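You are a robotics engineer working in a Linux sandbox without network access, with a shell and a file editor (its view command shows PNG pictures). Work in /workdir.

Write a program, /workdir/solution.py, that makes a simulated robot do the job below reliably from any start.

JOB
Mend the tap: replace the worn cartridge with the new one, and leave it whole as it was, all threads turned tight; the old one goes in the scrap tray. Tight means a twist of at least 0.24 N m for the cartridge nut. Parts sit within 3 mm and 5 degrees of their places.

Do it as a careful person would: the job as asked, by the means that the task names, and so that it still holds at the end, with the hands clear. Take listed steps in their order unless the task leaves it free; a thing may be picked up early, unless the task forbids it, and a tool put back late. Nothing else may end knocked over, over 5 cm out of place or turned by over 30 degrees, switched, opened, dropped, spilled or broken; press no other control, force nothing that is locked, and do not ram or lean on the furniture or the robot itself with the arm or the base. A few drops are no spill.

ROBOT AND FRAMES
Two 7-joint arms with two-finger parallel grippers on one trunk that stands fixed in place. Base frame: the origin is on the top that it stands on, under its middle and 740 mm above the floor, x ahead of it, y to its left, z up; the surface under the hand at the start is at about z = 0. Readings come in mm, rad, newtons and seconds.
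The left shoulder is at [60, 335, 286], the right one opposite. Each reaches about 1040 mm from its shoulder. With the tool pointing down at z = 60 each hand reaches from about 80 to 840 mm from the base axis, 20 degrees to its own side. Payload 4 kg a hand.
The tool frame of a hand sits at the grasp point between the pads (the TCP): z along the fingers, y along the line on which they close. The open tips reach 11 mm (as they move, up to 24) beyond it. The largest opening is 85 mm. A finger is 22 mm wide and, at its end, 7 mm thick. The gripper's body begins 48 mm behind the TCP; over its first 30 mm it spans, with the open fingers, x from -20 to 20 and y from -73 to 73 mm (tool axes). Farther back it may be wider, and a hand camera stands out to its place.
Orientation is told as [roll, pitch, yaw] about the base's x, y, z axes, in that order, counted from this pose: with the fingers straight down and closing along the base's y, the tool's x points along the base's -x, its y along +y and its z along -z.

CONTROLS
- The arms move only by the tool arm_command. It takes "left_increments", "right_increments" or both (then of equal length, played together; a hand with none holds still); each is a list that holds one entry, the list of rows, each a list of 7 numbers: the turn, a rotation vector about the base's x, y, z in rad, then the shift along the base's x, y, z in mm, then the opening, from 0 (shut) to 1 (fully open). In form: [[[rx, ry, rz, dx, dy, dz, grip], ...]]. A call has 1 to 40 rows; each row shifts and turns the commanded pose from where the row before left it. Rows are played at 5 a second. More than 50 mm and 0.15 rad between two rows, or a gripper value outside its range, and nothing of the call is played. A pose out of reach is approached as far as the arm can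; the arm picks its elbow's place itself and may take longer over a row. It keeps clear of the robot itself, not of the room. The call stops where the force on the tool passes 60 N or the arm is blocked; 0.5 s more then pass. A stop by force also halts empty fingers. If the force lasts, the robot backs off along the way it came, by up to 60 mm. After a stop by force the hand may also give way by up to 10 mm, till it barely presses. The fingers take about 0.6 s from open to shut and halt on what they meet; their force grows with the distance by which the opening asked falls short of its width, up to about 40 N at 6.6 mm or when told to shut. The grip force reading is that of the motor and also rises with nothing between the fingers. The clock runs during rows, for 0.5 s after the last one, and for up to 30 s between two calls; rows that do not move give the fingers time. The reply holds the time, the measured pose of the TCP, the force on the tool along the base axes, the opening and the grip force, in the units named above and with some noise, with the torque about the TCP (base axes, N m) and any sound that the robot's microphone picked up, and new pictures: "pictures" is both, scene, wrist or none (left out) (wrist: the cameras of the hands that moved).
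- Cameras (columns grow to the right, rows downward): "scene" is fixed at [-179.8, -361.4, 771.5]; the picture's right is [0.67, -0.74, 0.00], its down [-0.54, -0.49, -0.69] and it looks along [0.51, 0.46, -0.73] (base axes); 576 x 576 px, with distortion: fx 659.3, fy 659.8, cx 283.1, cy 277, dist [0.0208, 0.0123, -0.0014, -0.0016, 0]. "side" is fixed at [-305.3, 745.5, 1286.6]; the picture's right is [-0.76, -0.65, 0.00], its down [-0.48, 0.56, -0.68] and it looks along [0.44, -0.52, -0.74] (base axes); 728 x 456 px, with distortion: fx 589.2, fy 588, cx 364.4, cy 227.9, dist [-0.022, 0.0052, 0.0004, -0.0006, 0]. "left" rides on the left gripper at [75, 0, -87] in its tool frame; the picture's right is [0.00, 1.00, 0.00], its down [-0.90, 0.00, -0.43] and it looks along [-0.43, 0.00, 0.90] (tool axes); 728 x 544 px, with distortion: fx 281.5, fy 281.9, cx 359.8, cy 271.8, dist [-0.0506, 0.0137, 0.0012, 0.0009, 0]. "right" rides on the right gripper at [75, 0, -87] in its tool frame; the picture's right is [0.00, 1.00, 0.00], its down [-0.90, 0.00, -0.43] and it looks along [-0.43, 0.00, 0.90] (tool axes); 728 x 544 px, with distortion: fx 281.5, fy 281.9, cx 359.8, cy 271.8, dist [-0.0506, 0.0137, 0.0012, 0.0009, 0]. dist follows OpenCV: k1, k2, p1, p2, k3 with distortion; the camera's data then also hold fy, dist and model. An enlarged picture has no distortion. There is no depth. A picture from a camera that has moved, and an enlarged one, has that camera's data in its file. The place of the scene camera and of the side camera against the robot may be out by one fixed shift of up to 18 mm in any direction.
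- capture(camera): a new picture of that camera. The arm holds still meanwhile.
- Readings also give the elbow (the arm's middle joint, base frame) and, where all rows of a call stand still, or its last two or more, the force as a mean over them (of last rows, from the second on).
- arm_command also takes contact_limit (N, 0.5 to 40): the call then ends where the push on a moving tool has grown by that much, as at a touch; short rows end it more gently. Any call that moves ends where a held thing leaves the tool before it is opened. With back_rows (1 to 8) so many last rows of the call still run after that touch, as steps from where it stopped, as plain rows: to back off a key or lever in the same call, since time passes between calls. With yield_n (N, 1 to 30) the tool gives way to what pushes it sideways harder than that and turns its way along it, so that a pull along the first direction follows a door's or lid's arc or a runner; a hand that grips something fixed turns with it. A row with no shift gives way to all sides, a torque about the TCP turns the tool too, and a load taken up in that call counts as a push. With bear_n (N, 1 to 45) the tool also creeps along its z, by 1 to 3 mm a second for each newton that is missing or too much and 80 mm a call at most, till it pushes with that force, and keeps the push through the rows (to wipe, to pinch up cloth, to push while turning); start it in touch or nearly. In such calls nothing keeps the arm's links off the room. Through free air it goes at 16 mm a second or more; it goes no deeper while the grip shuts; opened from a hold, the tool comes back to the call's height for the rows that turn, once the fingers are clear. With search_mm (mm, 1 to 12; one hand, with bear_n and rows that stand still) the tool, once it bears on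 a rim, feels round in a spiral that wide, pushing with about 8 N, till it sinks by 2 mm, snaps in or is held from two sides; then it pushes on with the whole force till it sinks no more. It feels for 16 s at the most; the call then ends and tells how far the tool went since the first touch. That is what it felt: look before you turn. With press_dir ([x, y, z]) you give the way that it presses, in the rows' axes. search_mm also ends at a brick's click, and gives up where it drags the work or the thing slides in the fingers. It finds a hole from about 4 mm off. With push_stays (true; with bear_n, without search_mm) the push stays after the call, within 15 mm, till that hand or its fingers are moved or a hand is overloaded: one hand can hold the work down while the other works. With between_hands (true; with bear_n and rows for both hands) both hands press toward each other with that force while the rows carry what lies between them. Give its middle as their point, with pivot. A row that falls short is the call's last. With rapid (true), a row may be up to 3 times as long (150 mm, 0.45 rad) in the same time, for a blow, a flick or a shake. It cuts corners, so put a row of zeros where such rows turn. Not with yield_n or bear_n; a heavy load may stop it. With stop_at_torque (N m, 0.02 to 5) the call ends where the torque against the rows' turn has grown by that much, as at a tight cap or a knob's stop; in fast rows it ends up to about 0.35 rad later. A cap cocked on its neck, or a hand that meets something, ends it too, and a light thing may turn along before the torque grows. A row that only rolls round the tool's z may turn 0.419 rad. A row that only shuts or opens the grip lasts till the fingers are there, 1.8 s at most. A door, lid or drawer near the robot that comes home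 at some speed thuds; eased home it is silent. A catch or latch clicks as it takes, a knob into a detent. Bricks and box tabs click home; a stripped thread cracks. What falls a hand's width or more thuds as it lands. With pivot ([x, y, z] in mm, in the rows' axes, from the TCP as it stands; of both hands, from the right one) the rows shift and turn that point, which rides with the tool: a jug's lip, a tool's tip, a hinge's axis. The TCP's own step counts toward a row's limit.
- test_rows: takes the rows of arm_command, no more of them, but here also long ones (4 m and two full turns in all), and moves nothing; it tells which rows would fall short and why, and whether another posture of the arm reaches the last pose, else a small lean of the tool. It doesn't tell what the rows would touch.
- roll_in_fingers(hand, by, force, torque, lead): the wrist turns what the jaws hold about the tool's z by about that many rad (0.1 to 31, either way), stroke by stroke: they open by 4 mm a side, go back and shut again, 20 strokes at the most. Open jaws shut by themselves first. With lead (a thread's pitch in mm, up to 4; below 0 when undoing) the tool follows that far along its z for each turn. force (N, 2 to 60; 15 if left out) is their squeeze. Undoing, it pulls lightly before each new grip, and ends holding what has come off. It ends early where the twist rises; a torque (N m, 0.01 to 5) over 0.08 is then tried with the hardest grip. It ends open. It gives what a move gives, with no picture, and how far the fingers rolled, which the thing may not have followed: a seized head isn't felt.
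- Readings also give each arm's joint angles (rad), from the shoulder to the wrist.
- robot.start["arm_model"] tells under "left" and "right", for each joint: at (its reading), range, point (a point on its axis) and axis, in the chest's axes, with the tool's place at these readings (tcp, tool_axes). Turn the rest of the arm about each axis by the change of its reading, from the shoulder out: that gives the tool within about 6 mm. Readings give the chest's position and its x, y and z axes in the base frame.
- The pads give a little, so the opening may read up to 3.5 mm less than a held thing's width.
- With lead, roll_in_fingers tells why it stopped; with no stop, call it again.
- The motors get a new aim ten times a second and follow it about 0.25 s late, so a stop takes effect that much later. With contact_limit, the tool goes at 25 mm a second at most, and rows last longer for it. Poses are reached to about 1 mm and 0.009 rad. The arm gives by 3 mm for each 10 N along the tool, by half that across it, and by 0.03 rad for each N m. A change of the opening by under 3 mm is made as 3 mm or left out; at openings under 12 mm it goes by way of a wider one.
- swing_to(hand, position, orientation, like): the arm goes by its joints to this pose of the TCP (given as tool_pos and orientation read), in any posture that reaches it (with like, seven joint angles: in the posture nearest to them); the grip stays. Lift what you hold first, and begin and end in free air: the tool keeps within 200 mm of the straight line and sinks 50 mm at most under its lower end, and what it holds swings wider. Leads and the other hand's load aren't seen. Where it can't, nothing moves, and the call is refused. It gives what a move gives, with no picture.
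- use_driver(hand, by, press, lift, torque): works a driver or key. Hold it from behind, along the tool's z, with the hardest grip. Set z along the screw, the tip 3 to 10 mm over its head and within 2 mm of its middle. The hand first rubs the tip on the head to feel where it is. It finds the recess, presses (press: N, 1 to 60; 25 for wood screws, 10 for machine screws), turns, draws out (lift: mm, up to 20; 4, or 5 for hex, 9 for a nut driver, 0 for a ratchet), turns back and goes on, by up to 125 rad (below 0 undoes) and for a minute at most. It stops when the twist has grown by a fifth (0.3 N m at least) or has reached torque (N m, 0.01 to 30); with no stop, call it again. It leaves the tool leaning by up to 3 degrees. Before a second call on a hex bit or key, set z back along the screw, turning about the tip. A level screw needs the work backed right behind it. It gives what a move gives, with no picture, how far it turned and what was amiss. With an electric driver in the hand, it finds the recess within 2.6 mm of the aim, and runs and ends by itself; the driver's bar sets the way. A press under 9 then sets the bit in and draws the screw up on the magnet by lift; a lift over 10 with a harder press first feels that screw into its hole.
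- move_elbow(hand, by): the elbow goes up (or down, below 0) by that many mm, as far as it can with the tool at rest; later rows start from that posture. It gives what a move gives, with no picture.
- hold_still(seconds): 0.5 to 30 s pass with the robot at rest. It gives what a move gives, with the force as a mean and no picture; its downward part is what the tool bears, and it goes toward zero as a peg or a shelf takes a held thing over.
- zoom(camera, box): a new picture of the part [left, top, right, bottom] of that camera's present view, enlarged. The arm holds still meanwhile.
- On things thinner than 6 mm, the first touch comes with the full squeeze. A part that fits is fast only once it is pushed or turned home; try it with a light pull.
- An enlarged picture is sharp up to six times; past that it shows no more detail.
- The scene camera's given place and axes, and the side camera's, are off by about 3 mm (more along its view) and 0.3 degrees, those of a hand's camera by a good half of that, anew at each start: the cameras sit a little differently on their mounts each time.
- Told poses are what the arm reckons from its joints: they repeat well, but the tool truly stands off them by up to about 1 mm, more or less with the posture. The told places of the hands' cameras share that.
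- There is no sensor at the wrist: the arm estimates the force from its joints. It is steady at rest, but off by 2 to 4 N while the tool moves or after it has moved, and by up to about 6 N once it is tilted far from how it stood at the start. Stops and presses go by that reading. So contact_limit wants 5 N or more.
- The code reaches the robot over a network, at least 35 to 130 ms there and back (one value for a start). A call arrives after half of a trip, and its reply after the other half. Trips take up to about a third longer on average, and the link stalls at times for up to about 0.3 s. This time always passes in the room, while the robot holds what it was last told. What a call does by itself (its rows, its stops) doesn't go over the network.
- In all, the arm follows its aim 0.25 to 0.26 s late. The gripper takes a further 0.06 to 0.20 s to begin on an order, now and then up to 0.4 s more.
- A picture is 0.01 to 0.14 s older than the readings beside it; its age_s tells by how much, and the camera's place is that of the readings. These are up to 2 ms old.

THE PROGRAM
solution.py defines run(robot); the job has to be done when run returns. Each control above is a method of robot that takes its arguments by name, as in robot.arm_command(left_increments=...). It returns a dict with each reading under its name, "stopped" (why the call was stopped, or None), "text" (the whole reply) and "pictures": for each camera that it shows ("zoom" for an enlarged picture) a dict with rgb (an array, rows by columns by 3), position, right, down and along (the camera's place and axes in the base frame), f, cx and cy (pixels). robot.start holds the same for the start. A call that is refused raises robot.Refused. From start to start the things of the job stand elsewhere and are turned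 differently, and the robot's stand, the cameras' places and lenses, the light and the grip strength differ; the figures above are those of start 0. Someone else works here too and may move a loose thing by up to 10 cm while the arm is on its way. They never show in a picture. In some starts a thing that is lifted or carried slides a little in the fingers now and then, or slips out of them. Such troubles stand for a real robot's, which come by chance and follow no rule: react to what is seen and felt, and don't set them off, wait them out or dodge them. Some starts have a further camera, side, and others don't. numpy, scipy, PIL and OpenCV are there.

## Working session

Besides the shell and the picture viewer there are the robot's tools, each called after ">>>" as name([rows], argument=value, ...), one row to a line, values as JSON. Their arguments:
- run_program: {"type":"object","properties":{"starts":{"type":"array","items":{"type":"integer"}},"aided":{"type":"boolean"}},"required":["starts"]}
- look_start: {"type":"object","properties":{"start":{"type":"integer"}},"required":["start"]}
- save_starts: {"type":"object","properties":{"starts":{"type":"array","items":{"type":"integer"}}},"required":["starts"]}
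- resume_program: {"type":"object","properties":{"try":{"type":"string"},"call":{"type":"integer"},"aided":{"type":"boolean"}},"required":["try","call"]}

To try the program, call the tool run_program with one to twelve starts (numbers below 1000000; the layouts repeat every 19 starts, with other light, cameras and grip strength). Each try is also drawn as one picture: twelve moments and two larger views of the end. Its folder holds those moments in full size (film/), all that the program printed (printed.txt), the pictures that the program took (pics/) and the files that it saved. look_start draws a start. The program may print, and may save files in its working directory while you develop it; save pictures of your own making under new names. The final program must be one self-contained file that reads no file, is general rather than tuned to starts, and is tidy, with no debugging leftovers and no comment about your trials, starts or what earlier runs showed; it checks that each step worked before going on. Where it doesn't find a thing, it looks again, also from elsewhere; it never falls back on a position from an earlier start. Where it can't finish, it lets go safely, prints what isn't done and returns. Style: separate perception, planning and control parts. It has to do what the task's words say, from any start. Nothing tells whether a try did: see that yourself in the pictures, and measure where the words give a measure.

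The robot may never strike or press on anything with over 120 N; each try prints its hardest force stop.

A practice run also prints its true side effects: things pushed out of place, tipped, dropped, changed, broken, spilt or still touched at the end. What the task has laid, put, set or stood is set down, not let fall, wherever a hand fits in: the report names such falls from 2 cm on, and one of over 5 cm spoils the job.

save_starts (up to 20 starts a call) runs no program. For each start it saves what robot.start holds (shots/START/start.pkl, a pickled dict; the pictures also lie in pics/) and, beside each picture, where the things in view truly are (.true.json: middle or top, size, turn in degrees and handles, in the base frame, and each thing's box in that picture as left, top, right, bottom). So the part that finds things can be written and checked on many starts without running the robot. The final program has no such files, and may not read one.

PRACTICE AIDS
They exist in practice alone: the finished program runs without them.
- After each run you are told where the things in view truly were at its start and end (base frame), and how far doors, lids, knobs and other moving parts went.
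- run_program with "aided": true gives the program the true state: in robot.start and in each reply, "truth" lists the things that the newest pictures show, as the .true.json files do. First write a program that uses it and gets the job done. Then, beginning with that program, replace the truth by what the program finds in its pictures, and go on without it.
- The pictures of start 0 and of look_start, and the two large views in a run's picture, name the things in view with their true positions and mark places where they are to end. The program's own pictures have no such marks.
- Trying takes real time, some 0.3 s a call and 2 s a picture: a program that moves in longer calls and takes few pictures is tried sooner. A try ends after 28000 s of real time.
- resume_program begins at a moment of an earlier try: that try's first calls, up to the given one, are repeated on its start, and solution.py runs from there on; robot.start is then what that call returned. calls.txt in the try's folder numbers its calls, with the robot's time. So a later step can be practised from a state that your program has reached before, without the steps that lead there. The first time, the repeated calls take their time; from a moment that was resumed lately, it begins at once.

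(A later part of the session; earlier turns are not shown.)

```bash
cd /workdir; cat src/40_plan.py
```

```text
# ======================================================================================
# Planning: what the arm reaches, what is in the way, and how to take hold of a part
# ======================================================================================

STAND_OFF = 60
JAW_GAP = 16
MOST_LEAN = 1.03

# A grasp is the hand's pose in the part's frame, with the mm that the fingertips keep in
# reserve; a load is a part with its pose in the hand.
Grasp = namedtuple("Grasp", "pose width reserve pitch cost", defaults=(0, 0))
Load = namedtuple("Load", "part pose")

# A target is a pose for a part. Where it may also be let go of tipped, to topple by
# itself, `tipping` is what that costs for each rad.
Target = namedtuple("Target", "pose cost tipping", defaults=(0, None))


def line(a, b, step=15.0):
    """Poses on the straight way from a to b, without a."""
    distance, angle = apart(a, b)
    count = max(1, int(np.ceil(max(distance / step, angle / 0.12))))
    shift, rotation = b[:3, 3] - a[:3, 3], rotation_between(a, b)
    return [nudged(a, a[:3, 3], shift * k / count, rotation * k / count) for k in range(1, count + 1)]


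def backed(T, by):
    return T @ pose((0, 0, -by))


def lean_of(T):
    """The rotation vector that tips a hand from straight down to how it stands."""
    axis = np.cross(-EZ, T[:3, 2])
    return unit(axis) * np.arctan2(norm(axis), -T[2, 2])


class Reach:
    """A rough model of one arm, with its elbow up. It keeps away from the ground-plan points
    in `other_arm` and from the `barred` poses, which it has turned out not to reach."""

    def __init__(self, start, side):
        model = start["arm_model"][side]
        joints = np.array(model["point"])
        self.shoulder = joints[1] + start["chest position"]
        self.upper, self.fore, self.hand = norm(np.diff([*joints[1::2], model["tcp"]], axis=0))
        self.sense = np.sign(model["axis"][0][2])
        self.other_arm, self.barred = np.zeros((0, 2)), []

    def posture(self, T):
        """The arm's stretch, the azimuth of its plane, and the wrist's bend and roll."""
        span = T[:3, 3] - self.hand * T[:3, 2] - self.shoulder
        stretch, azimuth = norm(span), np.arctan2(span[1], span[0])
        cosine = (self.fore ** 2 + stretch ** 2 - self.upper ** 2) / (2 * self.fore * stretch)
        rise = np.arcsin(span[2] / stretch) - np.arccos(np.clip(cosine, -1, 1))
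        forearm = np.array([np.cos(rise) * np.cos(azimuth), np.cos(rise) * np.sin(azimuth), np.sin(rise)])
        hinge = np.cross(forearm, T[:3, 2])
        bend = np.arctan2(norm(hinge), forearm @ T[:3, 2])
        if hinge[1] * np.cos(azimuth) < hinge[0] * np.sin(azimuth):
            bend = -bend
        return stretch, azimuth, bend, np.arctan2(hinge @ T[:3, 0], -hinge @ T[:3, 1])

    def strain(self, T):
        """How awkward the pose is for the arm; endless where it is out of reach."""
        stretch, _, bend, roll = self.posture(T)
        if not (268 < stretch < self.upper + self.fore - 15 and 0.25 < bend < 1.98 and abs(roll) < 2.65):
            return np.inf
        if np.any(norm(self.other_arm - backed(T, 170)[:2, 3]) < 170) or any(alike(T, B, 12, 0.25) for B in self.barred):
            return np.inf
        return 0.3 * (roll / 2.65) ** 4 + (max(0, 330 - stretch, stretch - 640) / 100) ** 2

    def polar(self, T):
        """The pose as radius, azimuth and height about the shoulder, unwrapped yaw and lean."""
        x, y = T[:2, 3] - self.shoulder[:2]
        lean = lean_of(T)
        yaw = yaw_of(pose(axes=turn(-lean, 1) @ T[:3, :3]))
        _, azimuth, _, roll = self.posture(T)
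        about = azimuth + np.pi + roll
        return np.r_[np.hypot(x, y), np.arctan2(y, x), T[2, 3], about + wrap(yaw - about), lean]

    def from_polar(self, c):
        at = np.r_[self.shoulder[:2] + c[0] * np.array([np.cos(c[1]), np.sin(c[1])]), c[2]]
        return pose(at, turn(c[4:], 1) @ turn(EZ, c[3]) @ DOWN)

    def over(self, at, roll):
        """The hand pointing down at a place, with the wrist at that roll."""
        x, y = at[:2] - self.shoulder[:2]
        return hand_down(at, np.arctan2(y, x) + np.pi + roll)

    def arc(self, a, b):
        """Poses from a to b round the shoulder, turning the way that the wrist can."""
        ca, cb = self.polar(a), self.polar(b)
        gaps = np.abs(cb - ca)
        length = norm(gaps[:3] * (1, max(ca[0], cb[0]), 1))
        count = max(1, int(np.ceil(max(length / 38, (gaps[3] + norm(gaps[4:])) / 0.138))))
        return [self.from_polar(c) for c in np.linspace(ca, cb, count + 1)[1:]]


class World:
    """Where the things are believed to be."""

    def __init__(self):
        self.places = {}
        self.table = TableMap()

    def others(self, *but):
        return [(shape, T) for shape, T in self.places.items() if shape not in but]

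    def distance(self, points, but=(), cap=40.0):
        """How far each point is from the nearest thing, up to cap."""
        gaps = np.full(len(points), cap)
        for shape, T in self.others(*but):
            near = np.flatnonzero(norm(points - carry(T, shape.middle)) < shape.radius + cap)
            gaps[near] = np.minimum(gaps[near], shape.distance(carry(inverse(T), points[near])))
        return gaps

    def clearance(self, shape, T, but=()):
        points = carry(T, shape.skin)
        return min(self.distance(points, but).min(), (points[:, 2] - self.table.height(points)).min())

    def overlaps(self, part, T):
        points = carry(T, part.skin)
        return min(self.distance(points, [part]).min(), points[:, 2].min()) < -3.5

    def levels_near(self, spot):
        """The heights on which a part near the spot could have come to rest."""
        levels = {0.0}
        for shape, top in ((SLAB, 38.0), (BLOCK, 20.0), (TRAY, TRAY_FLOOR)):
            if shape in self.places:
                if shape.distance(carry(inverse(self.places[shape]), np.r_[spot[:2], top])) < 25:
                    levels.add(top)
        return sorted(levels)


@functools.lru_cache(maxsize=None)
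def grasps_of(part):
    grasps = []
    for grip in part.grips:
        for spin, pitch in itertools.product(grip.spins, np.radians(np.arange(-165, 181, 15))):
            axes = turn(EZ, spin) @ turn(EY, pitch) @ DOWN
            at = grip.height * EZ - axes[:, 2] * (tip_reach(grip.width) - grip.bite)
            grasps.append(Grasp(pose(at, axes), grip.width, 2.5, abs(pitch), grip.cost))
    return grasps


class Planner:
    def __init__(self, world, reach):
        self.world, self.reach = world, reach

    def room(self, T, opening, load=None, but=()):
        """The least gap between the hand, with its load, and the things round it."""
        shapes = [(shape, T) for shape in gripper(round(opening))]
        if load:
            shapes.append((load.part, T @ load.pose))
        return min(self.world.clearance(shape, S, but) for shape, S in shapes)

    def route(self, start, goal, opening, load=None):
        """The lowest free way up, over and down from start to goal, or None."""
        margins = [min(15, self.room(T, opening, load) - 2) for T in (start, goal)]
        for z in np.arange(max(start[2, 3], goal[2, 3]), 480, 20):
            a, b = (raised(T, z - T[2, 3]) for T in (start, goal))
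            legs = line(start, a, 30), line(b, goal, 30), self.reach.arc(a, b)
            if all(self.room(T, opening, load) >= margin
                   for leg, margin in zip(legs, [*margins, min(margins)]) for T in leg):
                return legs[0] + legs[2] + legs[1]
        return None

    def way_out(self, hand, opening, load):
        """The hand's pose once it has drawn its load clear: straight up or else back along the tool."""
        lifted = [raised(hand, STAND_OFF), backed(hand, 1.5 * STAND_OFF)]
        near = self.world.clearance(load.part, hand @ load.pose, [load.part])
        for out in lifted:
            if np.isfinite(self.reach.strain(out)) and all(
                    self.room(T, opening, None, [load.part]) > 2
                    and self.world.clearance(load.part, T @ load.pose, [load.part]) > min(near, 0) - 4
                    for T in line(hand, out, 20)):
                return out
        return None

    def tightness(self, part, T, grasp):
        """How cramped it is to take or leave the part at pose T; endless where it can't be done."""
        hand, wide = T @ grasp.pose, grasp.width + JAW_GAP
        least = np.inf
        for opening in (wide, grasp.width):
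            tips, rest = (self.world.clearance(shape, hand, [part]) for shape in gripper(round(opening)))
            if tips < grasp.reserve or rest < grasp.reserve + 2:
                return np.inf
            least = min(least, rest, 2 * self.world.clearance(gripper(round(opening))[0], raised(hand, 6), [part]))
        hover = backed(hand, STAND_OFF)
        least = min(least, *(self.room(S, wide, None, [part]) + 2 for S in line(hand, hover, 20)))
        if (least < grasp.reserve + 3 or np.isinf(self.reach.strain(hover))
                or self.way_out(hand, grasp.width, Load(part, inverse(grasp.pose))) is None):
            return np.inf
        return 2 * max(0, 1 - least / 16) ** 2

    def awkwardness(self, hand):
        lean = np.arccos(np.clip(-hand[2, 2], -1, 1))
        return np.inf if lean > MOST_LEAN + 0.03 else 1.5 * lean + self.reach.strain(hand)

    def placings(self, part, grasp, targets):
        """The (cost, target) pairs that the arm reaches with this grasp, the cheapest first."""
        options = [option for target in targets for option in eased(part, grasp, target)]
        costs = ((cost + self.awkwardness(T @ grasp.pose), T) for T, cost in options)
        return sorted((c for c in costs if np.isfinite(c[0])), key=lambda c: c[0])

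    def placing(self, part, grasp, targets, bound=np.inf):
        """The best (cost, target) for a part in this grasp, or None if none beats the bound."""
        best = None
        for cost, T in self.placings(part, grasp, targets)[:60]:
            if cost >= bound:
                break
            cost += self.tightness(part, T, grasp)
            if cost < bound:
                best, bound = (cost, T), cost
        return best

    def grasp(self, part, targets, pitch=np.pi):
        """The best grasp of the part where it is that also takes it to one of the targets."""
        T = self.world.places[part]
        if not targets:
            return None
        grasps = [off_the_ground(part, T, g) for g in grasps_of(part) if g.pitch <= pitch and (T @ g.pose)[2, 2] < -0.4]
        cheapest = min(targets, key=lambda target: target.cost)

        def least_to_come(grasp):
            tipped = max(0, grasp.pitch - MOST_LEAN) * (cheapest.tipping or 0)
            return cheapest.cost + 1.5 * min(grasp.pitch, MOST_LEAN) + tipped

        ranked = [(g.cost + self.awkwardness(T @ g.pose), least_to_come(g), g) for g in grasps]
        best, bound = None, np.inf
        for cost, to_come, grasp in sorted(ranked, key=lambda r: r[0] + r[1]):
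            if cost + to_come >= bound - 0.08:
                break
            cost += self.tightness(part, T, grasp) if fits_the_jaws(part, grasp) else np.inf
            placing = cost + to_come < bound - 0.08 and self.placing(part, grasp, targets, bound - cost)
            if placing:
                best, bound = grasp, cost + placing[0]
        return best

    def parking(self, part, tap):
        """Targets for the part to stand on roomy spots of the table near the tap."""
        spots = tap[:3, 3] + lattice(ticks_within(400, 20), ticks_within(400, 20), [0])
        room = np.minimum(self.world.table.free_radius(spots), self.world.distance(spots + 19 * EZ, [part], 120.0))
        radius = norm(spots[:, :2] - self.reach.shoulder[:2])
        costs = (norm(spots - tap[:3, 3]) / 300 + 3 * np.maximum(1 - room / 100, 0) ** 2
                 + np.maximum(0, np.maximum(340 - radius, radius - 580)) / 80)
        chosen = []
        for i in np.argsort(costs):
            if len(chosen) < 6 and room[i] > 45 and all(norm(spots[i] - spots[k]) > 50 for k in chosen):
                chosen.append(i)
        targets = [(upright(spots[i], yaw), costs[i]) for i in chosen for yaw in np.arange(12) * np.pi / 6]
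        rooms = [self.world.clearance(part, raised(T, 18), [part]) for T, _ in targets]
        return [Target(T, cost, 8) for (T, cost), gap in zip(targets, rooms) if gap > 17 and self.roomy(part, T)]

    def roomy(self, part, T):
        points = carry(T, part.skin)
        return self.world.table.free_radius(points).min() > 20 and self.world.distance(points, [part]).min() > 25

    def scrapping(self):
        """Targets for the worn cartridge in the tray."""
        tray = self.world.places[TRAY]
        return [Target(tray @ upright((x, y, TRAY_FLOOR), yaw), np.hypot(x, y) / 60, 0.3)
                for x in (0, -28, 28) for y in (0, -14, 14) for yaw in np.arange(8) * np.pi / 4]

    def viewpoints(self, point, height, count):
        """Free hand poses from which the camera sees the point from different sides."""
        options = []
        for roll in np.arange(-2.4, 2.5, 0.4):
            spots = (point + (dx, dy, height + dz) for dz in (0, 50, 110)
                     for dx, dy in ((0, 0), (60, 0), (-60, 0), (0, 60), (0, -60), (110, 0), (-110, 0)))
            for T in (self.reach.over(at, roll) for at in spots):
                eye = carry(T, MOUNT[:3, 3])
                ahead = carry(inverse(T), point)
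                if (ahead[0] > -0.3 * ahead[2] and np.isfinite(self.reach.strain(T)) and self.room(T, WIDEST) > 20
                        and not screened(point[None], eye, [(s, S) for s, S in self.world.others()
                                                            if s in (SPOUT, BODY, SLAB)]).any()):
                    options.append((T, unit(eye - point)))
                    break
        chosen = options[len(options) // 2:][:1]
        while 0 < len(chosen) < min(count, len(options)):
            chosen.append(max(options, key=lambda o: min(norm(o[1] - c[1]) for c in chosen)))
        return sorted((T for T, _ in chosen), key=lambda T: self.reach.posture(T)[3])

    def lookout(self, visited):
        """A free pose high over the table, as far as can be from the visited ones."""
        poses = [self.reach.from_polar([radius, azimuth, 380, azimuth + np.pi + roll, 0, 0, 0])
                 for radius in (300, 420, 540) for azimuth in np.arange(-1.8, 1.9, 0.3) for roll in (-2, 0, 2)]
        poses.sort(key=lambda T: -min(norm(carry(T, (-60, 0, 0)) - carry(S, (-60, 0, 0))) for S in visited))
        return next((T for T in poses if np.isfinite(self.reach.strain(T)) and self.room(T, WIDEST) > 20), None)

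    def resting(self, start, busy):
        """Where an idle hand, drawn in at start, swings to be out of the way of the busy points."""
        radius, azimuth, z, yaw = self.reach.polar(start)[:4]

        def distance(T):
            arm = spaced(self.reach.shoulder, T[:3, 3], 40)
            return min(norm(arm[-3:, None, :2] - busy[:, :2]).min(), 450)

        best = start
        for way in (1, -1):
            for swing in way * np.arange(0.15, 2.0, 0.15):
                T = self.reach.from_polar([radius, azimuth + swing, z, yaw + swing, 0, 0, 0])
                if abs(azimuth + swing) > 2 or self.room(T, WIDEST) < 30:
                    break
                if distance(T) > distance(best) + 5:
                    best = T
        return best


def lowest_tip(hand, opening):
    return min(carry(hand, gripper(round(w))[0].skin)[:, 2].min() for w in (opening, opening + JAW_GAP))


def off_the_ground(part, T, grasp):
    """The grasp moved up till the fingertips clear what the part lies on; it costs a poorer hold."""
    hand = T @ grasp.pose
    lack = max(0, carry(T, part.skin)[:, 2].min() + grasp.reserve + 0.1 - lowest_tip(hand, grasp.width))
    return grasp._replace(pose=inverse(T) @ raised(hand, lack), cost=grasp.cost + (lack / 20 if lack < 10 else np.inf))


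def eased(part, grasp, target):
    """(pose, cost) pairs for a target: tipped where that's allowed and spares the hand from
    leaning too far, and as low as the part and the fingertips let it."""
    if target.tipping is None:
        return [target[:2]]
    lean, level, options = lean_of(target.pose @ grasp.pose), target.pose[2, 3], []
    pivot = carry(target.pose, part.pivot)
    for tip in {max(0, norm(lean) - most) for most in (MOST_LEAN, 0.9, 0.75, 0.3)}:
        T = nudged(target.pose, pivot, 0, -unit(lean) * tip)
        rise = level - min(carry(T, part.skin)[:, 2].min(), lowest_tip(T @ grasp.pose, grasp.width) - 2.6)
        options.append((raised(T, rise), target.cost + target.tipping * tip + max(rise, 0) / 25))
    return options


def fits_the_jaws(part, grasp):
    """Whether the pads are all of the hand that touches the part."""
    points = carry(inverse(grasp.pose), part.skin)
    tips, rest = gripper(round(grasp.width + 4))
    return tips.distance(points).min() > 0.8 and rest.distance(points).min() > 3


def choose_side(start, places):
    """The arm for which the places lie best."""
    def worst(side):
        radii = [norm(p[:2] - Reach(start, side).shoulder[:2]) for p in places]
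        return max(max(0.6 * (320 - r), r - 580) for r in radii)

    return min(("right", "left"), key=worst)
```

```bash
cd /workdir; cat src/50_control.py; sed -n 1,260p src/60_task.py
```

```text
# ======================================================================================
# Control: one arm with its hand and its camera
# ======================================================================================

class Mishap(Exception):
    """A step went wrong in a way that a new try may mend."""


class Stuck(Exception):
    """The job can't go on."""


class Arm:
    def __init__(self, robot, side):
        self.robot, self.side = robot, side
        self.reading = robot.start
        self.reach = Reach(robot.start, side)
        self.grip = 1.0
        self.load = None
        self.snapped = False
        picture = robot.start["pictures"][side]
        self.slant, self.balance = pose(), white_balance(picture)
        self.lens = Camera(picture, self.slant)
        self.bias = pose()
        self.first_view = self.view(picture)

    def read(self, name):
        return np.asarray(self.reading[f"{self.side}_{name}"], float)

    @property
    def opening(self):
        return float(np.clip(self.read("gripper_width"), 0, WIDEST))

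    @property
    def told(self):
        return pose(self.read("tool_pos"), Rotation.from_euler("xyz", self.read("orientation")).as_matrix() @ DOWN)

    @property
    def pose(self):
        """The tool's pose, in the same reckoning as the camera's latest picture."""
        return self.told @ self.bias

    def view(self, picture):
        view = View(picture, self.slant, self.balance, self.opening)
        self.bias = inverse(self.told) @ view.hand
        return view

    def look(self):
        return self.view(self.robot.capture(camera=self.side)["pictures"][self.side])

    def look_at(self, point, radius):
        self.lens.place(self.pose @ MOUNT @ self.slant)
        reply = self.robot.zoom(camera=self.side, box=self.lens.box_round(point, radius))
        return self.view(reply["pictures"]["zoom"])

    def call(self, control, **arguments):
        """Runs a control and gives the reason why it stopped, if it did."""
        try:
            self.reading = getattr(self.robot, control)(**arguments)
        except self.robot.Refused as refusal:
            raise Mishap(f"{control} was refused: {refusal}") from refusal
        for sound in re.findall(r"\b(snap|pop)\b", self.reading["text"]):
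            self.snapped = sound == "snap"
        return self.reading["stopped"]

    def rows(self, steps):
        return [[*map(float, step), self.grip] for step in steps]

    def play(self, steps, **options):
        """Plays steps of turn and shift with the present grip."""
        rows = self.rows(steps)
        for first in range(0, len(rows), 40):
            stop = self.call("arm_command", **{f"{self.side}_increments": [rows[first:first + 40]]}, **options)
            if self.load and self.opening < 4:
                raise Mishap(f"the {self.load.part.name} has slipped out of the fingers")
            if stop:
                return stop
        return None

    def steps_along(self, path):
        return [np.r_[rotation_between(a, b), b[:3, 3] - a[:3, 3]] for a, b in zip([self.pose, *path], path)]

    def reaches(self, path):
        """Asks the robot, without moving, whether the arm would get through the poses."""
        rows = self.rows(self.steps_along(path[::-1 - len(path) // 41][::-1]))
        try:
            return "fall short" not in self.robot.test_rows(**{f"{self.side}_increments": [rows]})["text"]
        except self.robot.Refused:
            return False

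    def feel(self, path, **options):
        """Follows the poses, and tells whether something stopped the hand on the way."""
        return self.play(self.steps_along(path), **options)

    def follow(self, path, **options):
        stop = self.feel(path, **options)
        if not stop and 6 < apart(self.pose, path[-1])[0] < 25:
            stop = self.feel(line(self.pose, path[-1]), **options)
        distance, angle = apart(self.pose, path[-1])
        if stop or distance > 6 or angle > 0.06:
            raise Mishap(stop or f"the hand ended {distance:.0f} mm and {angle:.2f} rad from its aim")

    def go(self, goal, step=20.0, **options):
        self.follow(line(self.pose, goal, step), **options)

    def settle(self, goal):
        """Takes up what is left between the hand and a goal close by."""
        for _ in range(2):
            distance, angle = apart(self.pose, goal)
            if distance > 0.35 or angle > 0.007:
                self.go(goal, 4)

    def straighten(self):
        """In free air, brings an elbow that stands out sideways up into the plane of the arm."""
        joints, sense = self.read("joint angles"), self.reach.sense
        if abs(joints[2]) > 0.9:
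            goal = self.reach.over(self.pose[:3, 3], sense * np.clip(joints[6], -2.3, 2.3))
            _, azimuth, bend, roll = self.reach.posture(goal)
            self.call("swing_to", hand=self.side, position=goal[:3, 3].tolist(), orientation=[0, 0, yaw_of(goal)],
                      like=[sense * azimuth, 0.1, 0, joints[3], 0, bend, sense * roll])

    def unwind(self):
        """In free air, turns a wrist that is near the end of its range back from there."""
        roll = self.reach.sense * self.read("joint angles")[6]
        if abs(roll) > 2.6:
            self.roll(-1.5 * np.sign(roll))

    def jaws(self, opening):
        self.grip = float(np.clip(opening / WIDEST, 0, 1))
        self.play([np.zeros(6)])

    def let_go(self, opening):
        self.load = None
        self.jaws(opening)

    def press(self, force):
        """Pushes slowly straight down till it takes that force."""
        self.feel(line(self.pose, raised(self.pose, -6 - 0.6 * force), 1.2), contact_limit=force)

    def roll(self, angle, rise=0.0):
        """Rolls the hand about its own axis, anticlockwise as seen from behind, and draws it back."""
        count = int(np.ceil(abs(angle) / 0.36))
        back = -self.pose[:3, 2]
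        return self.play([np.r_[back * angle, back * rise] / count] * count) if count else None

    def screw_down(self, torque):
        """Turns what the jaws hold down its thread; tells whether the twist rose to the torque."""
        for _ in range(3):
            stop = self.call("roll_in_fingers", hand=self.side, by=4 * np.pi, force=30, lead=THREAD_PITCH, torque=torque)
            if stop:
                return "torque asked" in stop
        return False


# ======================================================================================
# The job
# ======================================================================================

TRIES = 10
SURE = 0.35           # the support from which a fit is believed where the part is expected
FOUND = 0.47          # and where it is searched for
NUT_TORQUE = 0.5      # N m, well over what counts as tight
SNAP_FORCES = 22, 27, 34   # N, tried in turn to push the dome cover and the lever home
STROKE = 4 * np.pi / 3     # rad that the hand turns the nut back with one grip
ENTRY = {NEW: 38, NUT: 17.3, DOME: 14, LEVER: 11.3}   # mm over its seat where a part first meets the tap
STANDS_PROUD = {NEW: 1.5, NUT: 5.5, DOME: 4, LEVER: 6}  # mm over its seat where it may come to rest unpushed


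class Mender:
    def __init__(self, robot):
        self.robot = robot
        self.world = World()
        self.arms = {side: Arm(robot, side) for side in ("left", "right")}
        self.work_with("right")
        self.tap = None
        self.panorama = []
        self.surveyed = []
        self.lost = {}

    def work_with(self, side):
        self.arm = self.arms[side]
        self.planner = Planner(self.world, self.arm.reach)

    def steps(self):
        return [("find the tap, the tray and the new cartridge", self.survey),
                ("take off the lever", lambda: self.put_aside(LEVER)),
                ("take off the dome cover", lambda: self.put_aside(DOME)),
                ("unscrew the nut", lambda: self.put_aside(NUT)),
                ("put the worn cartridge in the scrap tray", self.scrap),
                ("put in the new cartridge", lambda: self.put_on(NEW)),
                ("screw the nut tight", self.fasten),
                ("push on the dome cover", lambda: self.put_on(DOME)),
                ("push on the lever", lambda: self.put_on(LEVER))]

    # ---- Getting about ----------------------------------------------------------------

    def travel(self, goal, *onward):
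        """Takes the hand to the goal, if there is a way there and to the poses that come after it."""
        arm = self.arm
        arm.unwind()
        path = self.planner.route(arm.pose, goal, arm.opening, arm.load)
        if path is None or not arm.reaches([*path, *onward]):
            arm.reach.barred.append(goal)
            return False
        arm.follow(path)
        return True

    def persist(self, step):
        """Runs the step till it ends without a mishap."""
        for _ in range(TRIES):
            try:
                if step() is not False:
                    return
            except Mishap as mishap:
                print(f"Trying again: {mishap}.")
                self.recover()
        raise Stuck(f"it did not work in {TRIES} tries")

    def recover(self):
        """Leaves the hand empty and in free air; a part that was in it is to be looked for."""
        arm = self.arm
        if arm.load and arm.opening > 4:
            try:
                arm.feel(line(arm.pose, raised(arm.pose, np.clip(230 - arm.pose[2, 3], 1, STAND_OFF)), 10))
                self.park()
                return
            except Mishap as mishap:
                print(f"Letting go where it is: {mishap}.")
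                self.lower_load()
        if arm.load:
            self.lost[arm.load.part] = carry(arm.pose @ arm.load.pose, arm.load.part.pivot)
        arm.let_go(max(arm.opening + 8, 30))
        arm.feel(line(arm.pose, backed(arm.pose, np.clip(260 - arm.pose[2, 3], 1, STAND_OFF))))

    def lower_load(self):
        """Lowers what the hand holds till it rests on something."""
        load, self.arm.load = self.arm.load, None
        if load and self.arm.opening > 4:
            hand = self.arm.pose
            drop = carry(hand @ load.pose, load.part.skin)[:, 2].min()
            self.arm.feel(line(hand, raised(hand, -drop), 3), contact_limit=7)
        self.arm.load = load

    # ---- Survey -----------------------------------------------------------------------

    def survey(self):
        views = [arm.first_view for arm in self.arms.values()]
        for view in views:
            self.world.table.add(view)
        self.tap = find_tap(views)
        if self.tap is None:
            self.tap = self.explore(views, find_tap, "tap")
        self.place_tap(views)
        picture = self.robot.start["pictures"]["scene"]
        tray = find_box(TRAY, "red", [*views, View(picture, pose(), white_balance(picture))], [])
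        places = [self.tap[:3, 3], *blue_spots(views)[:1], *([] if tray is None else [tray[:3, 3]])]
        self.work_with(choose_side(self.robot.start, places))
        self.persist(lambda: self.rest_other_arm(places))
        self.persist(self.circle_the_tap)
        self.place_tap(self.panorama)
        block = find_box(BLOCK, "wood", self.panorama, self.world.others())
        if block is not None:
            self.world.places[BLOCK] = block
        self.find_tray(list(self.panorama))
        for shape, T in self.world.others():
            self.world.table.leave_out(shape, T)
        self.lost[NEW] = None
        self.persist(lambda: self.search(NEW))
        self.world.table.leave_out(NEW, self.world.places[NEW])
        self.surveyed = self.world.others()

    def find_tray(self, views):
        self.world.places[TRAY] = self.explore(
            views, lambda views: find_box(TRAY, "red", views, self.world.others()), "scrap tray")

    def place_tap(self, views):
        self.world.places.update({SLAB: self.tap, BODY: self.tap})
        self.world.places.update({part: self.seat(part) for part in (WORN, NUT, DOME, LEVER)})
        self.world.places[SPOUT] = find_spout(self.tap, views)
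        self.world.table.leave_out(SLAB, self.tap)

    def seat(self, part):
        return raised(self.tap, part.seat)

    def explore(self, views, find, name):
        """Adds views from new places over the table till `find` gives something."""
        for _ in range(10):
            found = find(views)
            if found is not None:
                return found
            goal = self.planner.lookout([view.hand for view in views])
            if goal is None:
                break
            if self.travel(goal):
                views.append(self.arm.look())
                self.world.table.add(views[-1])
        raise Stuck(f"the {name} is nowhere to be seen")

    def rest_other_arm(self, places):
        """Draws the idle arm in toward its shoulder and swings it away from the work."""
        idle = next(arm for arm in self.arms.values() if arm is not self.arm)
        idle.straighten()
        radius, azimuth, _, yaw = idle.reach.polar(idle.pose)[:4]
        idle.follow(idle.reach.arc(idle.pose, idle.reach.from_polar([min(radius, 280), azimuth, 440, yaw, 0, 0, 0])))
        busy = np.vstack([spaced(p, self.arm.reach.shoulder, 50) for p in places] + places)
        for _ in range(4):
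            self.world.table.add(idle.look())
            path = idle.reach.arc(idle.pose, Planner(self.world, idle.reach).resting(idle.pose, busy))
            if idle.reaches(path):
                idle.follow(path)
        self.arm.reach.other_arm = np.linspace(idle.reach.shoulder[:2], idle.pose[:2, 3], 6)

    def circle_the_tap(self):
        """Turns the hand over the tap, high for the lie of the table and low for the lever's
        dots, which tell how the camera sits on the hand and just where the tap's axis is."""
        arm, sightings, panorama = self.arm, [], []
        dots = carry(self.seat(LEVER), LEVER.dots.mean(0))
        arm.go(raised(arm.pose, max(1, 350 - arm.pose[2, 3])), 30)
        arm.straighten()
        first = np.sign(arm.reach.posture(arm.pose)[3])
        tour = [(330, roll) for roll in (2.4, 1.2, 0, -1.2, -2.4)] + [(225, roll) for roll in (-2.3, -0.8, 0.8, 2.3)]
        for z, roll in tour:
            goal = arm.reach.over(np.r_[dots[:2], z], first * roll)
            while np.isinf(arm.reach.strain(goal)) and goal[2, 3] > 230:
                goal = raised(goal, -10)
            if not panorama:
                arm.follow(arm.reach.arc(arm.pose, raised(goal, 20)))
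            arm.follow(arm.reach.arc(arm.pose, goal))
            if z > 300:
                panorama.append(arm.look())
                self.world.table.add(panorama[-1])
            view = arm.look_at(dots, 25)
            sightings += [(view, pixels) for pixels, T in dot_pairs(view) if apart(T, self.seat(LEVER))[0] < 15][:1]
        if len(sightings) < 6:
            raise Mishap("the lever's dots don't show")
        arm.slant, axis, misfit = calibrate(sightings)
        if misfit > 0.6:
            raise Mishap("the views of the lever's dots disagree")
        for view in panorama:
            view.place(view.told @ arm.slant)
        slab = refine(SLAB, self.tap, panorama, self.world.others(SLAB), STANDING, np.eye(3), 5)
        self.tap, self.panorama = upright(np.r_[axis, 0], yaw_of(slab.pose)), panorama

    # ---- Finding a part ---------------------------------------------------------------

    def look_at(self, part, T):
        return self.arm.look_at(carry(T, part.middle), part.radius + 10)

    def lose(self, part, why):
        self.lost[part] = carry(self.world.places.pop(part), part.pivot)
        raise Mishap(why)

    def sight(self, part, standing=True):
        """Fits the part where it is believed to be, from where the hand is; else it is lost."""
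        T, others = self.world.places[part], self.world.others(part)
        views = [self.look_at(part, T)]
        fit = (locate_standing if standing and tilt_of(T) < 1e-3 else locate_near)(part, T, views, others)
        if fit.support < SURE:
            self.lose(part, f"the {part.name} is not where it was")
        return nearest_alike(part, fit.pose, T)

    def search(self, part):
        """Looks for a lost part: where it was last, then over the table from the places of the survey."""
        last = self.lost[part]
        self.arm.jaws(WIDEST)
        if last is not None and norm(last[:2] - self.tap[:2, 3]) < 30 and last[2] > 85:
            if self.examine(part, self.seat(part)[:3, 3] + part.pivot, part.seat + np.arange(0, 42, 3.0)):
                return
        for spot in self.likely_spots(part, last):
            levels = self.world.levels_near(spot)
            if self.examine(part, np.r_[spot[:2], levels[-1] + 15], levels):
                return
        raise Mishap(f"the {part.name} was not found")

    def likely_spots(self, part, last):
        if last is None:
            yield from blue_spots(self.panorama)[:2]
        elif last[2] < 70:
            yield last
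        pairs = []
        for views in (self.panorama[::2], self.panorama[1::2]):
            for before in views:
                if self.travel(before.hand):
                    pairs.append((before, self.arm.look()))
            if part is NEW:
                yield from blue_spots([now for _, now in pairs])[:2]
            else:
                known = [(shape, T) for shape, T in self.world.others() + self.surveyed if isinstance(shape, Part)]
                yield from changed_spots(pairs, known, self.tap)[:3]

    def examine(self, part, spot, levels):
        """Looks at a spot from several sides; tells whether the part lies there, and notes how."""
        views = []
        for goal in self.planner.viewpoints(spot, 130, 3):
            if self.travel(goal):
                views.append(self.arm.look_at(spot, part.radius + 28))
        if len(views) < 2:
            return False
        T, support = locate_anyhow(part, spot, levels, views, self.world.others(part))
        if support < FOUND or (T[2, 3] < 80 and self.world.overlaps(part, T)):
            return False
        if part in (NEW, WORN) and T[2, 3] < 80 and looks_blue(T, views) != (part is NEW):
            return False
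        for level in (*self.world.levels_near(spot), part.seat):
            if tilt_of(T) < 0.04 and abs(level - T[2, 3]) < 1.4:
                T = upright(np.r_[T[:2, 3], level], yaw_of(T))
        self.world.places[part] = T
        del self.lost[part]
        return True

    def check_load(self):
        """Sees how the part sits in the fingers now."""
        arm, part = self.arm, self.arm.load.part
        view = self.look_at(part, arm.pose @ arm.load.pose)
```

```bash
cd /workdir; sed -n 261,540p src/60_task.py; cat dev/tail.py
```

```text
        fit = locate_held(part, view.hand @ arm.load.pose, view)
        if fit.support < SURE:
            raise Mishap(f"it does not show how the {part.name} sits in the fingers")
        arm.load = Load(part, nearest_alike(part, inverse(view.hand) @ fit.pose, arm.load.pose))

    def check_tray(self):
        """Sees from over the tray whether it is still there, and else finds it anew."""
        arm = self.arm
        T, others = self.world.places.pop(TRAY), self.world.others(TRAY)
        others.append((arm.load.part, arm.pose @ arm.load.pose))
        fit = locate(TRAY, [T], lattice(ticks_within(6, 3), ticks_within(6, 3), [0]), [arm.look()], others, STANDING, 3)
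        if fit.support > 0.25 and apart(fit.pose, T)[0] < 6:
            self.world.places[TRAY] = T
            return True
        arm.go(raised(arm.pose, 280 - arm.pose[2, 3]))
        self.find_tray([arm.look()])
        return False

    # ---- Handling a part --------------------------------------------------------------

    def take_hold(self, part, grasp):
        """Goes to the part and shuts the fingers on it. None if it has moved and needs a new plan."""
        arm = self.arm
        believed = self.world.places[part]
        if not self.travel(backed(believed @ grasp.pose, STAND_OFF), believed @ grasp.pose):
            return None
        arm.jaws(grasp.width + JAW_GAP)
        T = self.world.places[part] = self.sight(part)
        distance, angle = apart(T, believed)
        if distance > 5 or angle > 0.15 or np.isinf(self.planner.tightness(part, T, grasp._replace(reserve=1))):
            return None
        hand = T @ grasp.pose
        arm.go(backed(hand, 32))
        try:
            arm.go(hand, 5, contact_limit=9)
        except Mishap:
            self.lose(part, f"the fingers met something on their way round the {part.name}")
        arm.settle(hand)
        arm.jaws(0)
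        if not -7 < arm.opening - grasp.width < 2.5:
            self.lose(part, f"the fingers did not close on the {part.name} as they should")
        held = inverse(arm.pose) @ T
        return Load(part, shifted(held, -EY * carry(held, part.pivot)[1]))

    def pick(self, part, grasp):
        """Takes the part and lifts it clear; tells False if it had moved and needs a new plan."""
        arm = self.arm
        load = self.take_hold(part, grasp)
        if not load:
            return False
        if part is NUT and apart(self.world.places[NUT], self.seat(NUT))[0] < 4:
            self.unscrew(grasp.width)
        del self.world.places[part]
        arm.load, hand = load, arm.pose
        out = self.planner.way_out(hand, arm.opening, load)
        path = line(hand, raised(hand, STAND_OFF) if out is None else out, 3)
        arm.follow(path[:5] + path[-1:4:-3][::-1])
        self.check_load()
        return True

    def unscrew(self, width):
        """Turns the held nut back, stroke by stroke, till a light pull takes it off its thread."""
        arm = self.arm
        for _ in range(9):
            hand = arm.pose
            back = np.pi / 3 * np.floor((arm.reach.posture(hand)[3] + 2.5) / (np.pi / 3))
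            arm.jaws(width + JAW_GAP)
            arm.roll(-back)
            arm.settle(upright(np.r_[self.tap[:2, 3], hand[2, 3]], yaw_of(hand) - back) @ pose(axes=DOWN))
            arm.jaws(0)
            hand, lead = arm.pose, THREAD_PITCH * STROKE / (2 * np.pi)
            arm.feel([raised(hand, 1)])
            if arm.roll(STROKE, lead):
                raise Mishap("the nut does not turn")
            low = arm.pose[2, 3]
            if not arm.feel(line(arm.pose, raised(arm.pose, 7), 1.5), contact_limit=9) and arm.pose[2, 3] > low + 4.5:
                return
            arm.feel([raised(arm.pose, hand[2, 3] + lead - arm.pose[2, 3])])
        raise Mishap("the nut does not come off its thread")

    def placing(self, targets):
        """The best of the targets for the load as it is held, or None."""
        load = self.arm.load
        placing = self.planner.placing(load.part, Grasp(inverse(load.pose), self.arm.opening, 0.3), targets)
        return placing and placing[1]

    def bring_over(self, targets, height):
        """Carries the load to so many mm over the best of the targets, and gives that target."""
        arm, part = self.arm, self.arm.load.part
        for _ in range(5):
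            target = self.placing(targets())
            if target is None:
                raise Mishap(f"the {part.name} can't be put there as it is held")
            over = raised(target, height)
            if apart(arm.pose @ arm.load.pose, over)[0] > 20:
                hand = target @ inverse(arm.load.pose)
                if not self.travel(backed(hand, STAND_OFF), hand):
                    continue
                if targets == self.planner.scrapping and not self.check_tray():
                    continue
            arm.go(over @ inverse(arm.load.pose), 8)
            self.check_load()
            distance, angle = apart(arm.pose @ arm.load.pose, over)
            if distance < 2 and angle < 0.06:
                arm.settle(over @ inverse(arm.load.pose))
                return target
        raise Mishap(f"the {part.name} keeps sliding in the fingers")

    def lower_to(self, target):
        """Lowers the load gently till it rests; gives how far over the target that is."""
        arm = self.arm
        arm.feel(line(arm.pose, raised(target, -2) @ inverse(arm.load.pose), 2), contact_limit=6)
        return (arm.pose @ arm.load.pose)[2, 3] - target[2, 3]

    def release(self, T):
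        self.world.places[self.arm.load.part] = T
        self.arm.let_go(self.arm.opening + JAW_GAP)
        self.arm.go(backed(self.arm.pose, STAND_OFF))

    def set_down(self, targets):
        """Puts the load on the best of the targets; if it has to go there tipped, it is to be looked for."""
        part = self.arm.load.part
        target = self.bring_over(targets, 12)
        if self.lower_to(target) > 3:
            raise Mishap(f"the {part.name} met something on its way down")
        if tilt_of(target) > 0.05:
            self.release(target)
            self.lost[part] = carry(self.world.places.pop(part), part.pivot)
        else:
            level = max(z for z in self.world.levels_near(target[:3, 3]) if z < target[2, 3] + 1)
            self.release(raised(target, level - target[2, 3]))
            self.world.places[part] = self.sight(part)

    def park(self):
        spots = self.planner.parking(self.arm.load.part, self.tap)
        self.set_down(lambda: spots)

    def fetch(self, part, targets, pitch=np.pi):
        """Picks the part up so that it can go to one of the targets. Where one grasp can't do
        that, it stands the part on the table instead, and tells False."""
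        if part in self.lost:
            self.search(part)
        grasp = self.planner.grasp(part, targets(), pitch)
        if grasp:
            return self.pick(part, grasp)
        grasp = self.planner.grasp(part, self.planner.parking(part, self.tap))
        if grasp is None:
            raise Stuck(f"there is no way to take hold of the {part.name}")
        if self.pick(part, grasp):
            self.park()
        return False

    # ---- The steps --------------------------------------------------------------------

    def put_aside(self, part):
        def step():
            if part in self.lost:
                self.search(part)
            if not self.on_tap(part):
                return True
            if self.fetch(part, lambda: self.planner.parking(part, self.tap), 0.01):
                self.park()
            return False

        self.persist(step)

    def scrap(self):
        def step():
            if WORN in self.lost:
                self.search(WORN)
            in_tray = carry(inverse(self.world.places[TRAY]) @ self.world.places[WORN], WORN.middle)
            if np.all(np.abs(in_tray) < (55, 40, 45)):
                return True
            if self.fetch(WORN, self.planner.scrapping):
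                self.set_down(self.planner.scrapping)
            return False

        self.persist(step)

    def put_on(self, part):
        def seats():
            turns = np.arange(0, 2 * np.pi, np.pi / 6) if part in (NUT, DOME) else [0]
            return [Target(self.seat(part) @ upright((0, 0, 0), a)) for a in turns]

        def step():
            if not self.fetch(part, seats, 0.3):
                return False
            self.arm.snapped = False
            target = self.bring_over(seats, ENTRY[part] + 8)
            proud = self.lower_to(target)
            if proud > STANDS_PROUD[part]:
                raise Mishap(f"the {part.name} stopped {proud:.1f} mm short of its seat")
            if part is LEVER:
                self.arm.press(SNAP_FORCES[0])
            self.release(raised(target, proud if part is NUT else 0))
            if part in (DOME, LEVER):
                self.snap_home(part)
            self.check_seated(part)

        self.persist(step)

    def snap_home(self, part):
        """Pushes on the part's top with both fingertips till it is heard to snap."""
        arm = self.arm
        for force in SNAP_FORCES:
            if arm.snapped:
                return
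            top = raised(self.seat(part), part.solids[0].rims[:, 1].max() + tip_reach(22))
            hand = min((top @ hand_down((0, 0, 0), a) for a in (0, np.pi)), key=arm.reach.strain)
            arm.jaws(22)
            if self.travel(raised(hand, 40), hand):
                arm.go(raised(hand, STANDS_PROUD[part] + 2))
                arm.feel(line(arm.pose, hand, 1.5), contact_limit=6)
                arm.press(force)
                arm.go(raised(hand, STAND_OFF))
        if not arm.snapped:
            raise Mishap(f"the {part.name} has not snapped home")

    def check_seated(self, part):
        """Sees that the part sits in the tap as it is believed to."""
        self.arm.jaws(max(self.arm.opening, 60))
        T, seat = self.sight(part, standing=False), self.world.places[part]
        if not alike(raised(T, np.clip(seat[2, 3] - T[2, 3], -1, 2)), seat, 2, np.radians(3.5)):
            self.world.places[part] = T
            raise Mishap(f"the {part.name} is not in its seat")

    def fasten(self):
        def step():
            if NUT in self.lost or not self.on_tap(NUT):
                self.put_on(NUT)
            loose = self.world.places[NUT]
            grasp = self.planner.grasp(NUT, [Target(loose)], 0.01)
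            if not grasp or not self.take_hold(NUT, grasp):
                return False
            tight = self.arm.screw_down(NUT_TORQUE)
            self.arm.let_go(grasp.width + JAW_GAP)
            self.arm.go(backed(self.arm.pose, STAND_OFF))
            self.world.places[NUT] = self.sight(NUT)
            self.world.places[NUT] = T = self.sight(NUT, standing=False)
            if tight and alike(T, nearest_alike(NUT, self.seat(NUT) @ upright((0, 0, 0), yaw_of(T) - yaw_of(self.tap)), T), 1.5, 0.05):
                return True
            self.put_aside(NUT)
            return False

        self.persist(step)

    def on_tap(self, part):
        T = self.world.places[part]
        return norm(T[:2, 3] - self.tap[:2, 3]) < 45 and T[2, 3] > 70

    def stand_clear(self):
        self.lower_load()
        if self.arm.load:
            self.arm.let_go(self.arm.opening + JAW_GAP)
        self.arm.feel(line(self.arm.pose, raised(self.arm.pose, max(1, 300 - self.arm.pose[2, 3]))))


def nearest_alike(part, T, like):
    """Of the poses in which the part is the same as at T, the one nearest to `like`."""
    if part.dots is not None:
        return T
    spin = yaw_of(inverse(T) @ like)
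    return T @ upright((0, 0, 0), spin - wrap(spin, part.period) if part.period else spin)


def run(robot):
    mender = Mender(robot)
    steps = mender.steps()
    for done, (name, step) in enumerate(steps):
        try:
            step()
        except (Stuck, Mishap) as trouble:
            print(f"Could not {name}: {trouble}.")
            print("Not done: " + "; ".join(name for name, _ in steps[done:]) + ".")
            break
    else:
        print("The tap is mended.")
    mender.stand_clear()

# ---------------------------------------------------------------- development only
import sys as _sys, time as _time, pickle as _pickle, traceback as _tb
np.set_printoptions(precision=2, suppress=True, linewidth=220)
import builtins as _b
_log = open('log.txt', 'w')
def print(*a, **k):
    k.pop('file', None); _b.print(*a, file=_log, flush=True, **k)
    if a and isinstance(a[0], str) and a[0].startswith(('Could', 'The tap', 'real', 'Trace')): _b.print(*[str(x)[-300:] for x in a])
_G = globals(); _n = [0]; _ctx = {}
def _name(s): return next((k for k in ('LEVER','DOME','NUT','NEW','WORN','SLAB','BLOCK','TRAY','SPOUT','BODY') if _G[k] is s), '?')
def _P(T): return '(%.2f %.2f %.2f|y%.1f t%.1f)' % (*T[:3,3], np.degrees(yaw_of(T)), np.degrees(min(tilt_of(T),np.pi-tilt_of(T)) if T[2,2]<-.999 else tilt_of(T)))
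def _draw(view, shape, T, others):
    im = np.ascontiguousarray(np.clip(view.rgb,0,255).astype(np.uint8))
    e = seen_edges(view, shape, T, others, 9)
    for u, v in view.project(carry(T, e[:, :3])): cv2.circle(im, (int(u*8), int(v*8)), 12, (0,255,0), -1, cv2.LINE_AA, 3)
    return im
def _wrap_loc(fn):
    f = _G[fn]
    def g(part, *a, **k):
        t0=_time.time(); r = f(part, *a, **k); _n[0] += 1
        views = [x for x in a if isinstance(x, View)] or [x for x in a if isinstance(x, list) and x and isinstance(x[0], View)][0]
        others = next((x for x in a if isinstance(x, list) and x and isinstance(x[0], tuple)), [])
        extra = ''
        if fn == 'locate_held':
            h0, h1 = inverse(views[0].hand) @ a[0], inverse(views[0].hand) @ r.pose
            extra = 'moved %s %s' % (carry(h1,part.pivot)-carry(h0,part.pivot), np.degrees(rotation_between(h0, h1)))
        print('  #%d %s %s %s s=%.2f %s [%.1fs]' % (_n[0], fn[7:], _name(part), _P(r.pose), r.support, extra, _time.time()-t0))
        cv2.imwrite('f%02d_%s_%s.jpg' % (_n[0], fn[7:], _name(part)), np.hstack([cv2.resize(_draw(v, part, r.pose, others), (546,408), interpolation=cv2.INTER_AREA) for v in views])[..., ::-1], [1, 80])
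        _pickle.dump(dict(fn=fn, part=_name(part), args=[x for x in a if isinstance(x, np.ndarray) or (isinstance(x,list) and x and isinstance(x[0],(int,float)))], others=[(_name(s), T) for s, T in others], views=[v._src for v in views], result=tuple(r)), open('f%02d.pkl' % _n[0], 'wb'))
        return r
    _G[fn] = g
for _f in ('locate_standing','locate_near','locate_held','locate_anyhow'): _wrap_loc(_f)
_vi = View.__init__
def _vinit(self, picture, slant, balance=1.0, opening=None):
    _vi(self, picture, slant, balance, opening)
    self._src = dict(picture={k: v for k, v in picture.items() if k != 'rgb'}, slant=slant, balance=balance, opening=opening, jpg=cv2.imencode('.jpg', picture['rgb'], [1, 96])[1])
View.__init__ = _vinit
_call = Arm.call
def _c(self, control, **a):
    r = _call(self, control, **a); _ctx['calls'] = _ctx.get('calls', 0) + 1
    ex = [l for l in self.reading['text'].split('\n') if l and not l.startswith(('left_','right_','t:','chest','stop')) and 'joints allow' not in l]
    opts = {k: v for k, v in a.items() if 'increments' not in k and k != 'hand'}
    if opts or r or ex or VERBOSE:
        print('    t%.0f %s %s %s w%.1f F%s q%s %s %s' % (self.reading['t'], self.side[0] + ' ' + control[:4], opts, _P(self.pose), self.opening, self.read('wrist_force'), self.read('joint angles'), (r or '')[:100], [e[:150] for e in ex] or ''))
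    return r
Arm.call = _c
def _wrap_m(cls, fn, show):
    f = getattr(cls, fn)
    def g(self, *a, **k):
        t0=_time.time(); r = f(self, *a, **k); print(' ', fn, show(self, a, r), '[%.1fs]' % (_time.time()-t0)); return r
    setattr(cls, fn, g)
_wrap_m(Planner, 'grasp', lambda s, a, r: (_name(a[0]), r and ('w%.0f p%.0f c%.1f' % (r.width, np.degrees(r.pitch), r.cost), _P(s.world.places[a[0]] @ r.pose))))
_wrap_m(Planner, 'parking', lambda s, a, r: (len(r), sorted({(round(t.pose[0,3]), round(t.pose[1,3]), round(float(t.cost),1)) for t in r}, key=lambda x: x[2])[:3]))
_wrap_m(Mender, 'lower_to', lambda s, a, r: '%.2f %s' % (r, _P(s.arm.pose @ s.arm.load.pose)))
def _map(s):
    h = s.world.table.ceiling; im = cv2.applyColorMap(np.clip(h/400*255,0,255).astype(np.uint8), cv2.COLORMAP_JET); im = cv2.resize(im, None, fx=4, fy=4, interpolation=0)
    for sh, T in s.world.others():
        for p in carry(T, sh.skin): cv2.circle(im, (int((p[1]+900)*.4), int((p[0]+300)*.4)), 0, (255,255,255))
    for a in s.arms.values():
        cv2.line(im, *[(int((p[1]+900)*.4), int((p[0]+300)*.4)) for p in (a.reach.shoulder, a.pose[:3,3])], (255,0,255), 2)
    cv2.imwrite('map.png', im[::-1, ::-1])
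    return s.arm.side, _P(s.tap), {_name(k): _P(T) for k, T in s.world.others() if _name(k) in ('TRAY','BLOCK','NEW','SPOUT')}
_wrap_m(Mender, 'survey', lambda s, a, r: _map(s))
_cal = calibrate
def calibrate(s):
    r = _cal(s); print('  calibrate', len(s), r[0][:3,3], np.degrees(rotation_between(pose(), r[0])), r[1], '%.2f' % r[2]); return r
class _Pk(_pickle.Pickler):
    def persistent_id(self, o):
        if isinstance(o, Shape): return _name(o) if _name(o) != '?' else None
        if o is _ctx.get('robot'): return 'robot'
class _Un(_pickle.Unpickler):
    def persistent_load(self, k): return _ctx['robot'] if k == 'robot' else _G[k]
    def find_class(self, m, n): return _G[n] if n in _G and isinstance(_G[n], type) and not m.startswith(('numpy', 'builtins')) else super().find_class(m, n)
class _Count:
    def __init__(self, r): self._r, self.start, self.Refused, self.n = r, r.start, r.Refused, 0
    def __getattr__(self, k):
        f = getattr(self._r, k)
        def g(**a):
            self.n += 1; return f(**a)
        return g
import types as _types
_mod = _types.ModuleType('devsol'); _mod.__dict__.update(_G); _sys.modules['devsol'] = _mod
for _o in list(_G.values()):
    if isinstance(_o, type) and _o.__module__ == __name__: _o.__module__ = 'devsol'
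_steps = Mender.steps
def _msteps(self):
    out = []
    for k, (name, step) in enumerate(_steps(self)):
        def g(k=k, name=name, step=step):
            if RESUME and k <= RESUME[1]:
                if k == RESUME[1]:
                    self.__dict__.update(_Un(open(RESUME[0] + '/state%d.pkl' % k, 'rb')).load())
                    for a in self.arms.values(): a.reading = self.robot.start
                return
            step()
            for v in self.panorama + [a.first_view for a in self.arms.values()]: v.blurs = {}
            if SAVE: _Pk(open('state%d.pkl' % k, 'wb')).dump(self.__dict__)
            print('== step %d done (%s) call %d t=%.0f' % (k, name, self.robot.n, self.arm.reading['t']))
        out.append((name, g))
    return out
Mender.steps = _msteps
_mi = Mender.__init__
def _minit(self, robot):
    if RESUME: self.robot = robot
    else: _mi(self, robot)
Mender.__init__ = _minit
RESUME = None
SAVE = True
_run = run
VERBOSE = True
def run(robot):
    t0 = _time.time()
    robot = _ctx['robot'] = _Count(robot)
    try: _run(robot)
    except Exception: print('Traceback', _tb.format_exc())
    print('real %.0fs cpu %.0fs calls %d' % (_time.time()-t0, _time.process_time(), _ctx.get('calls', 0)))
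```

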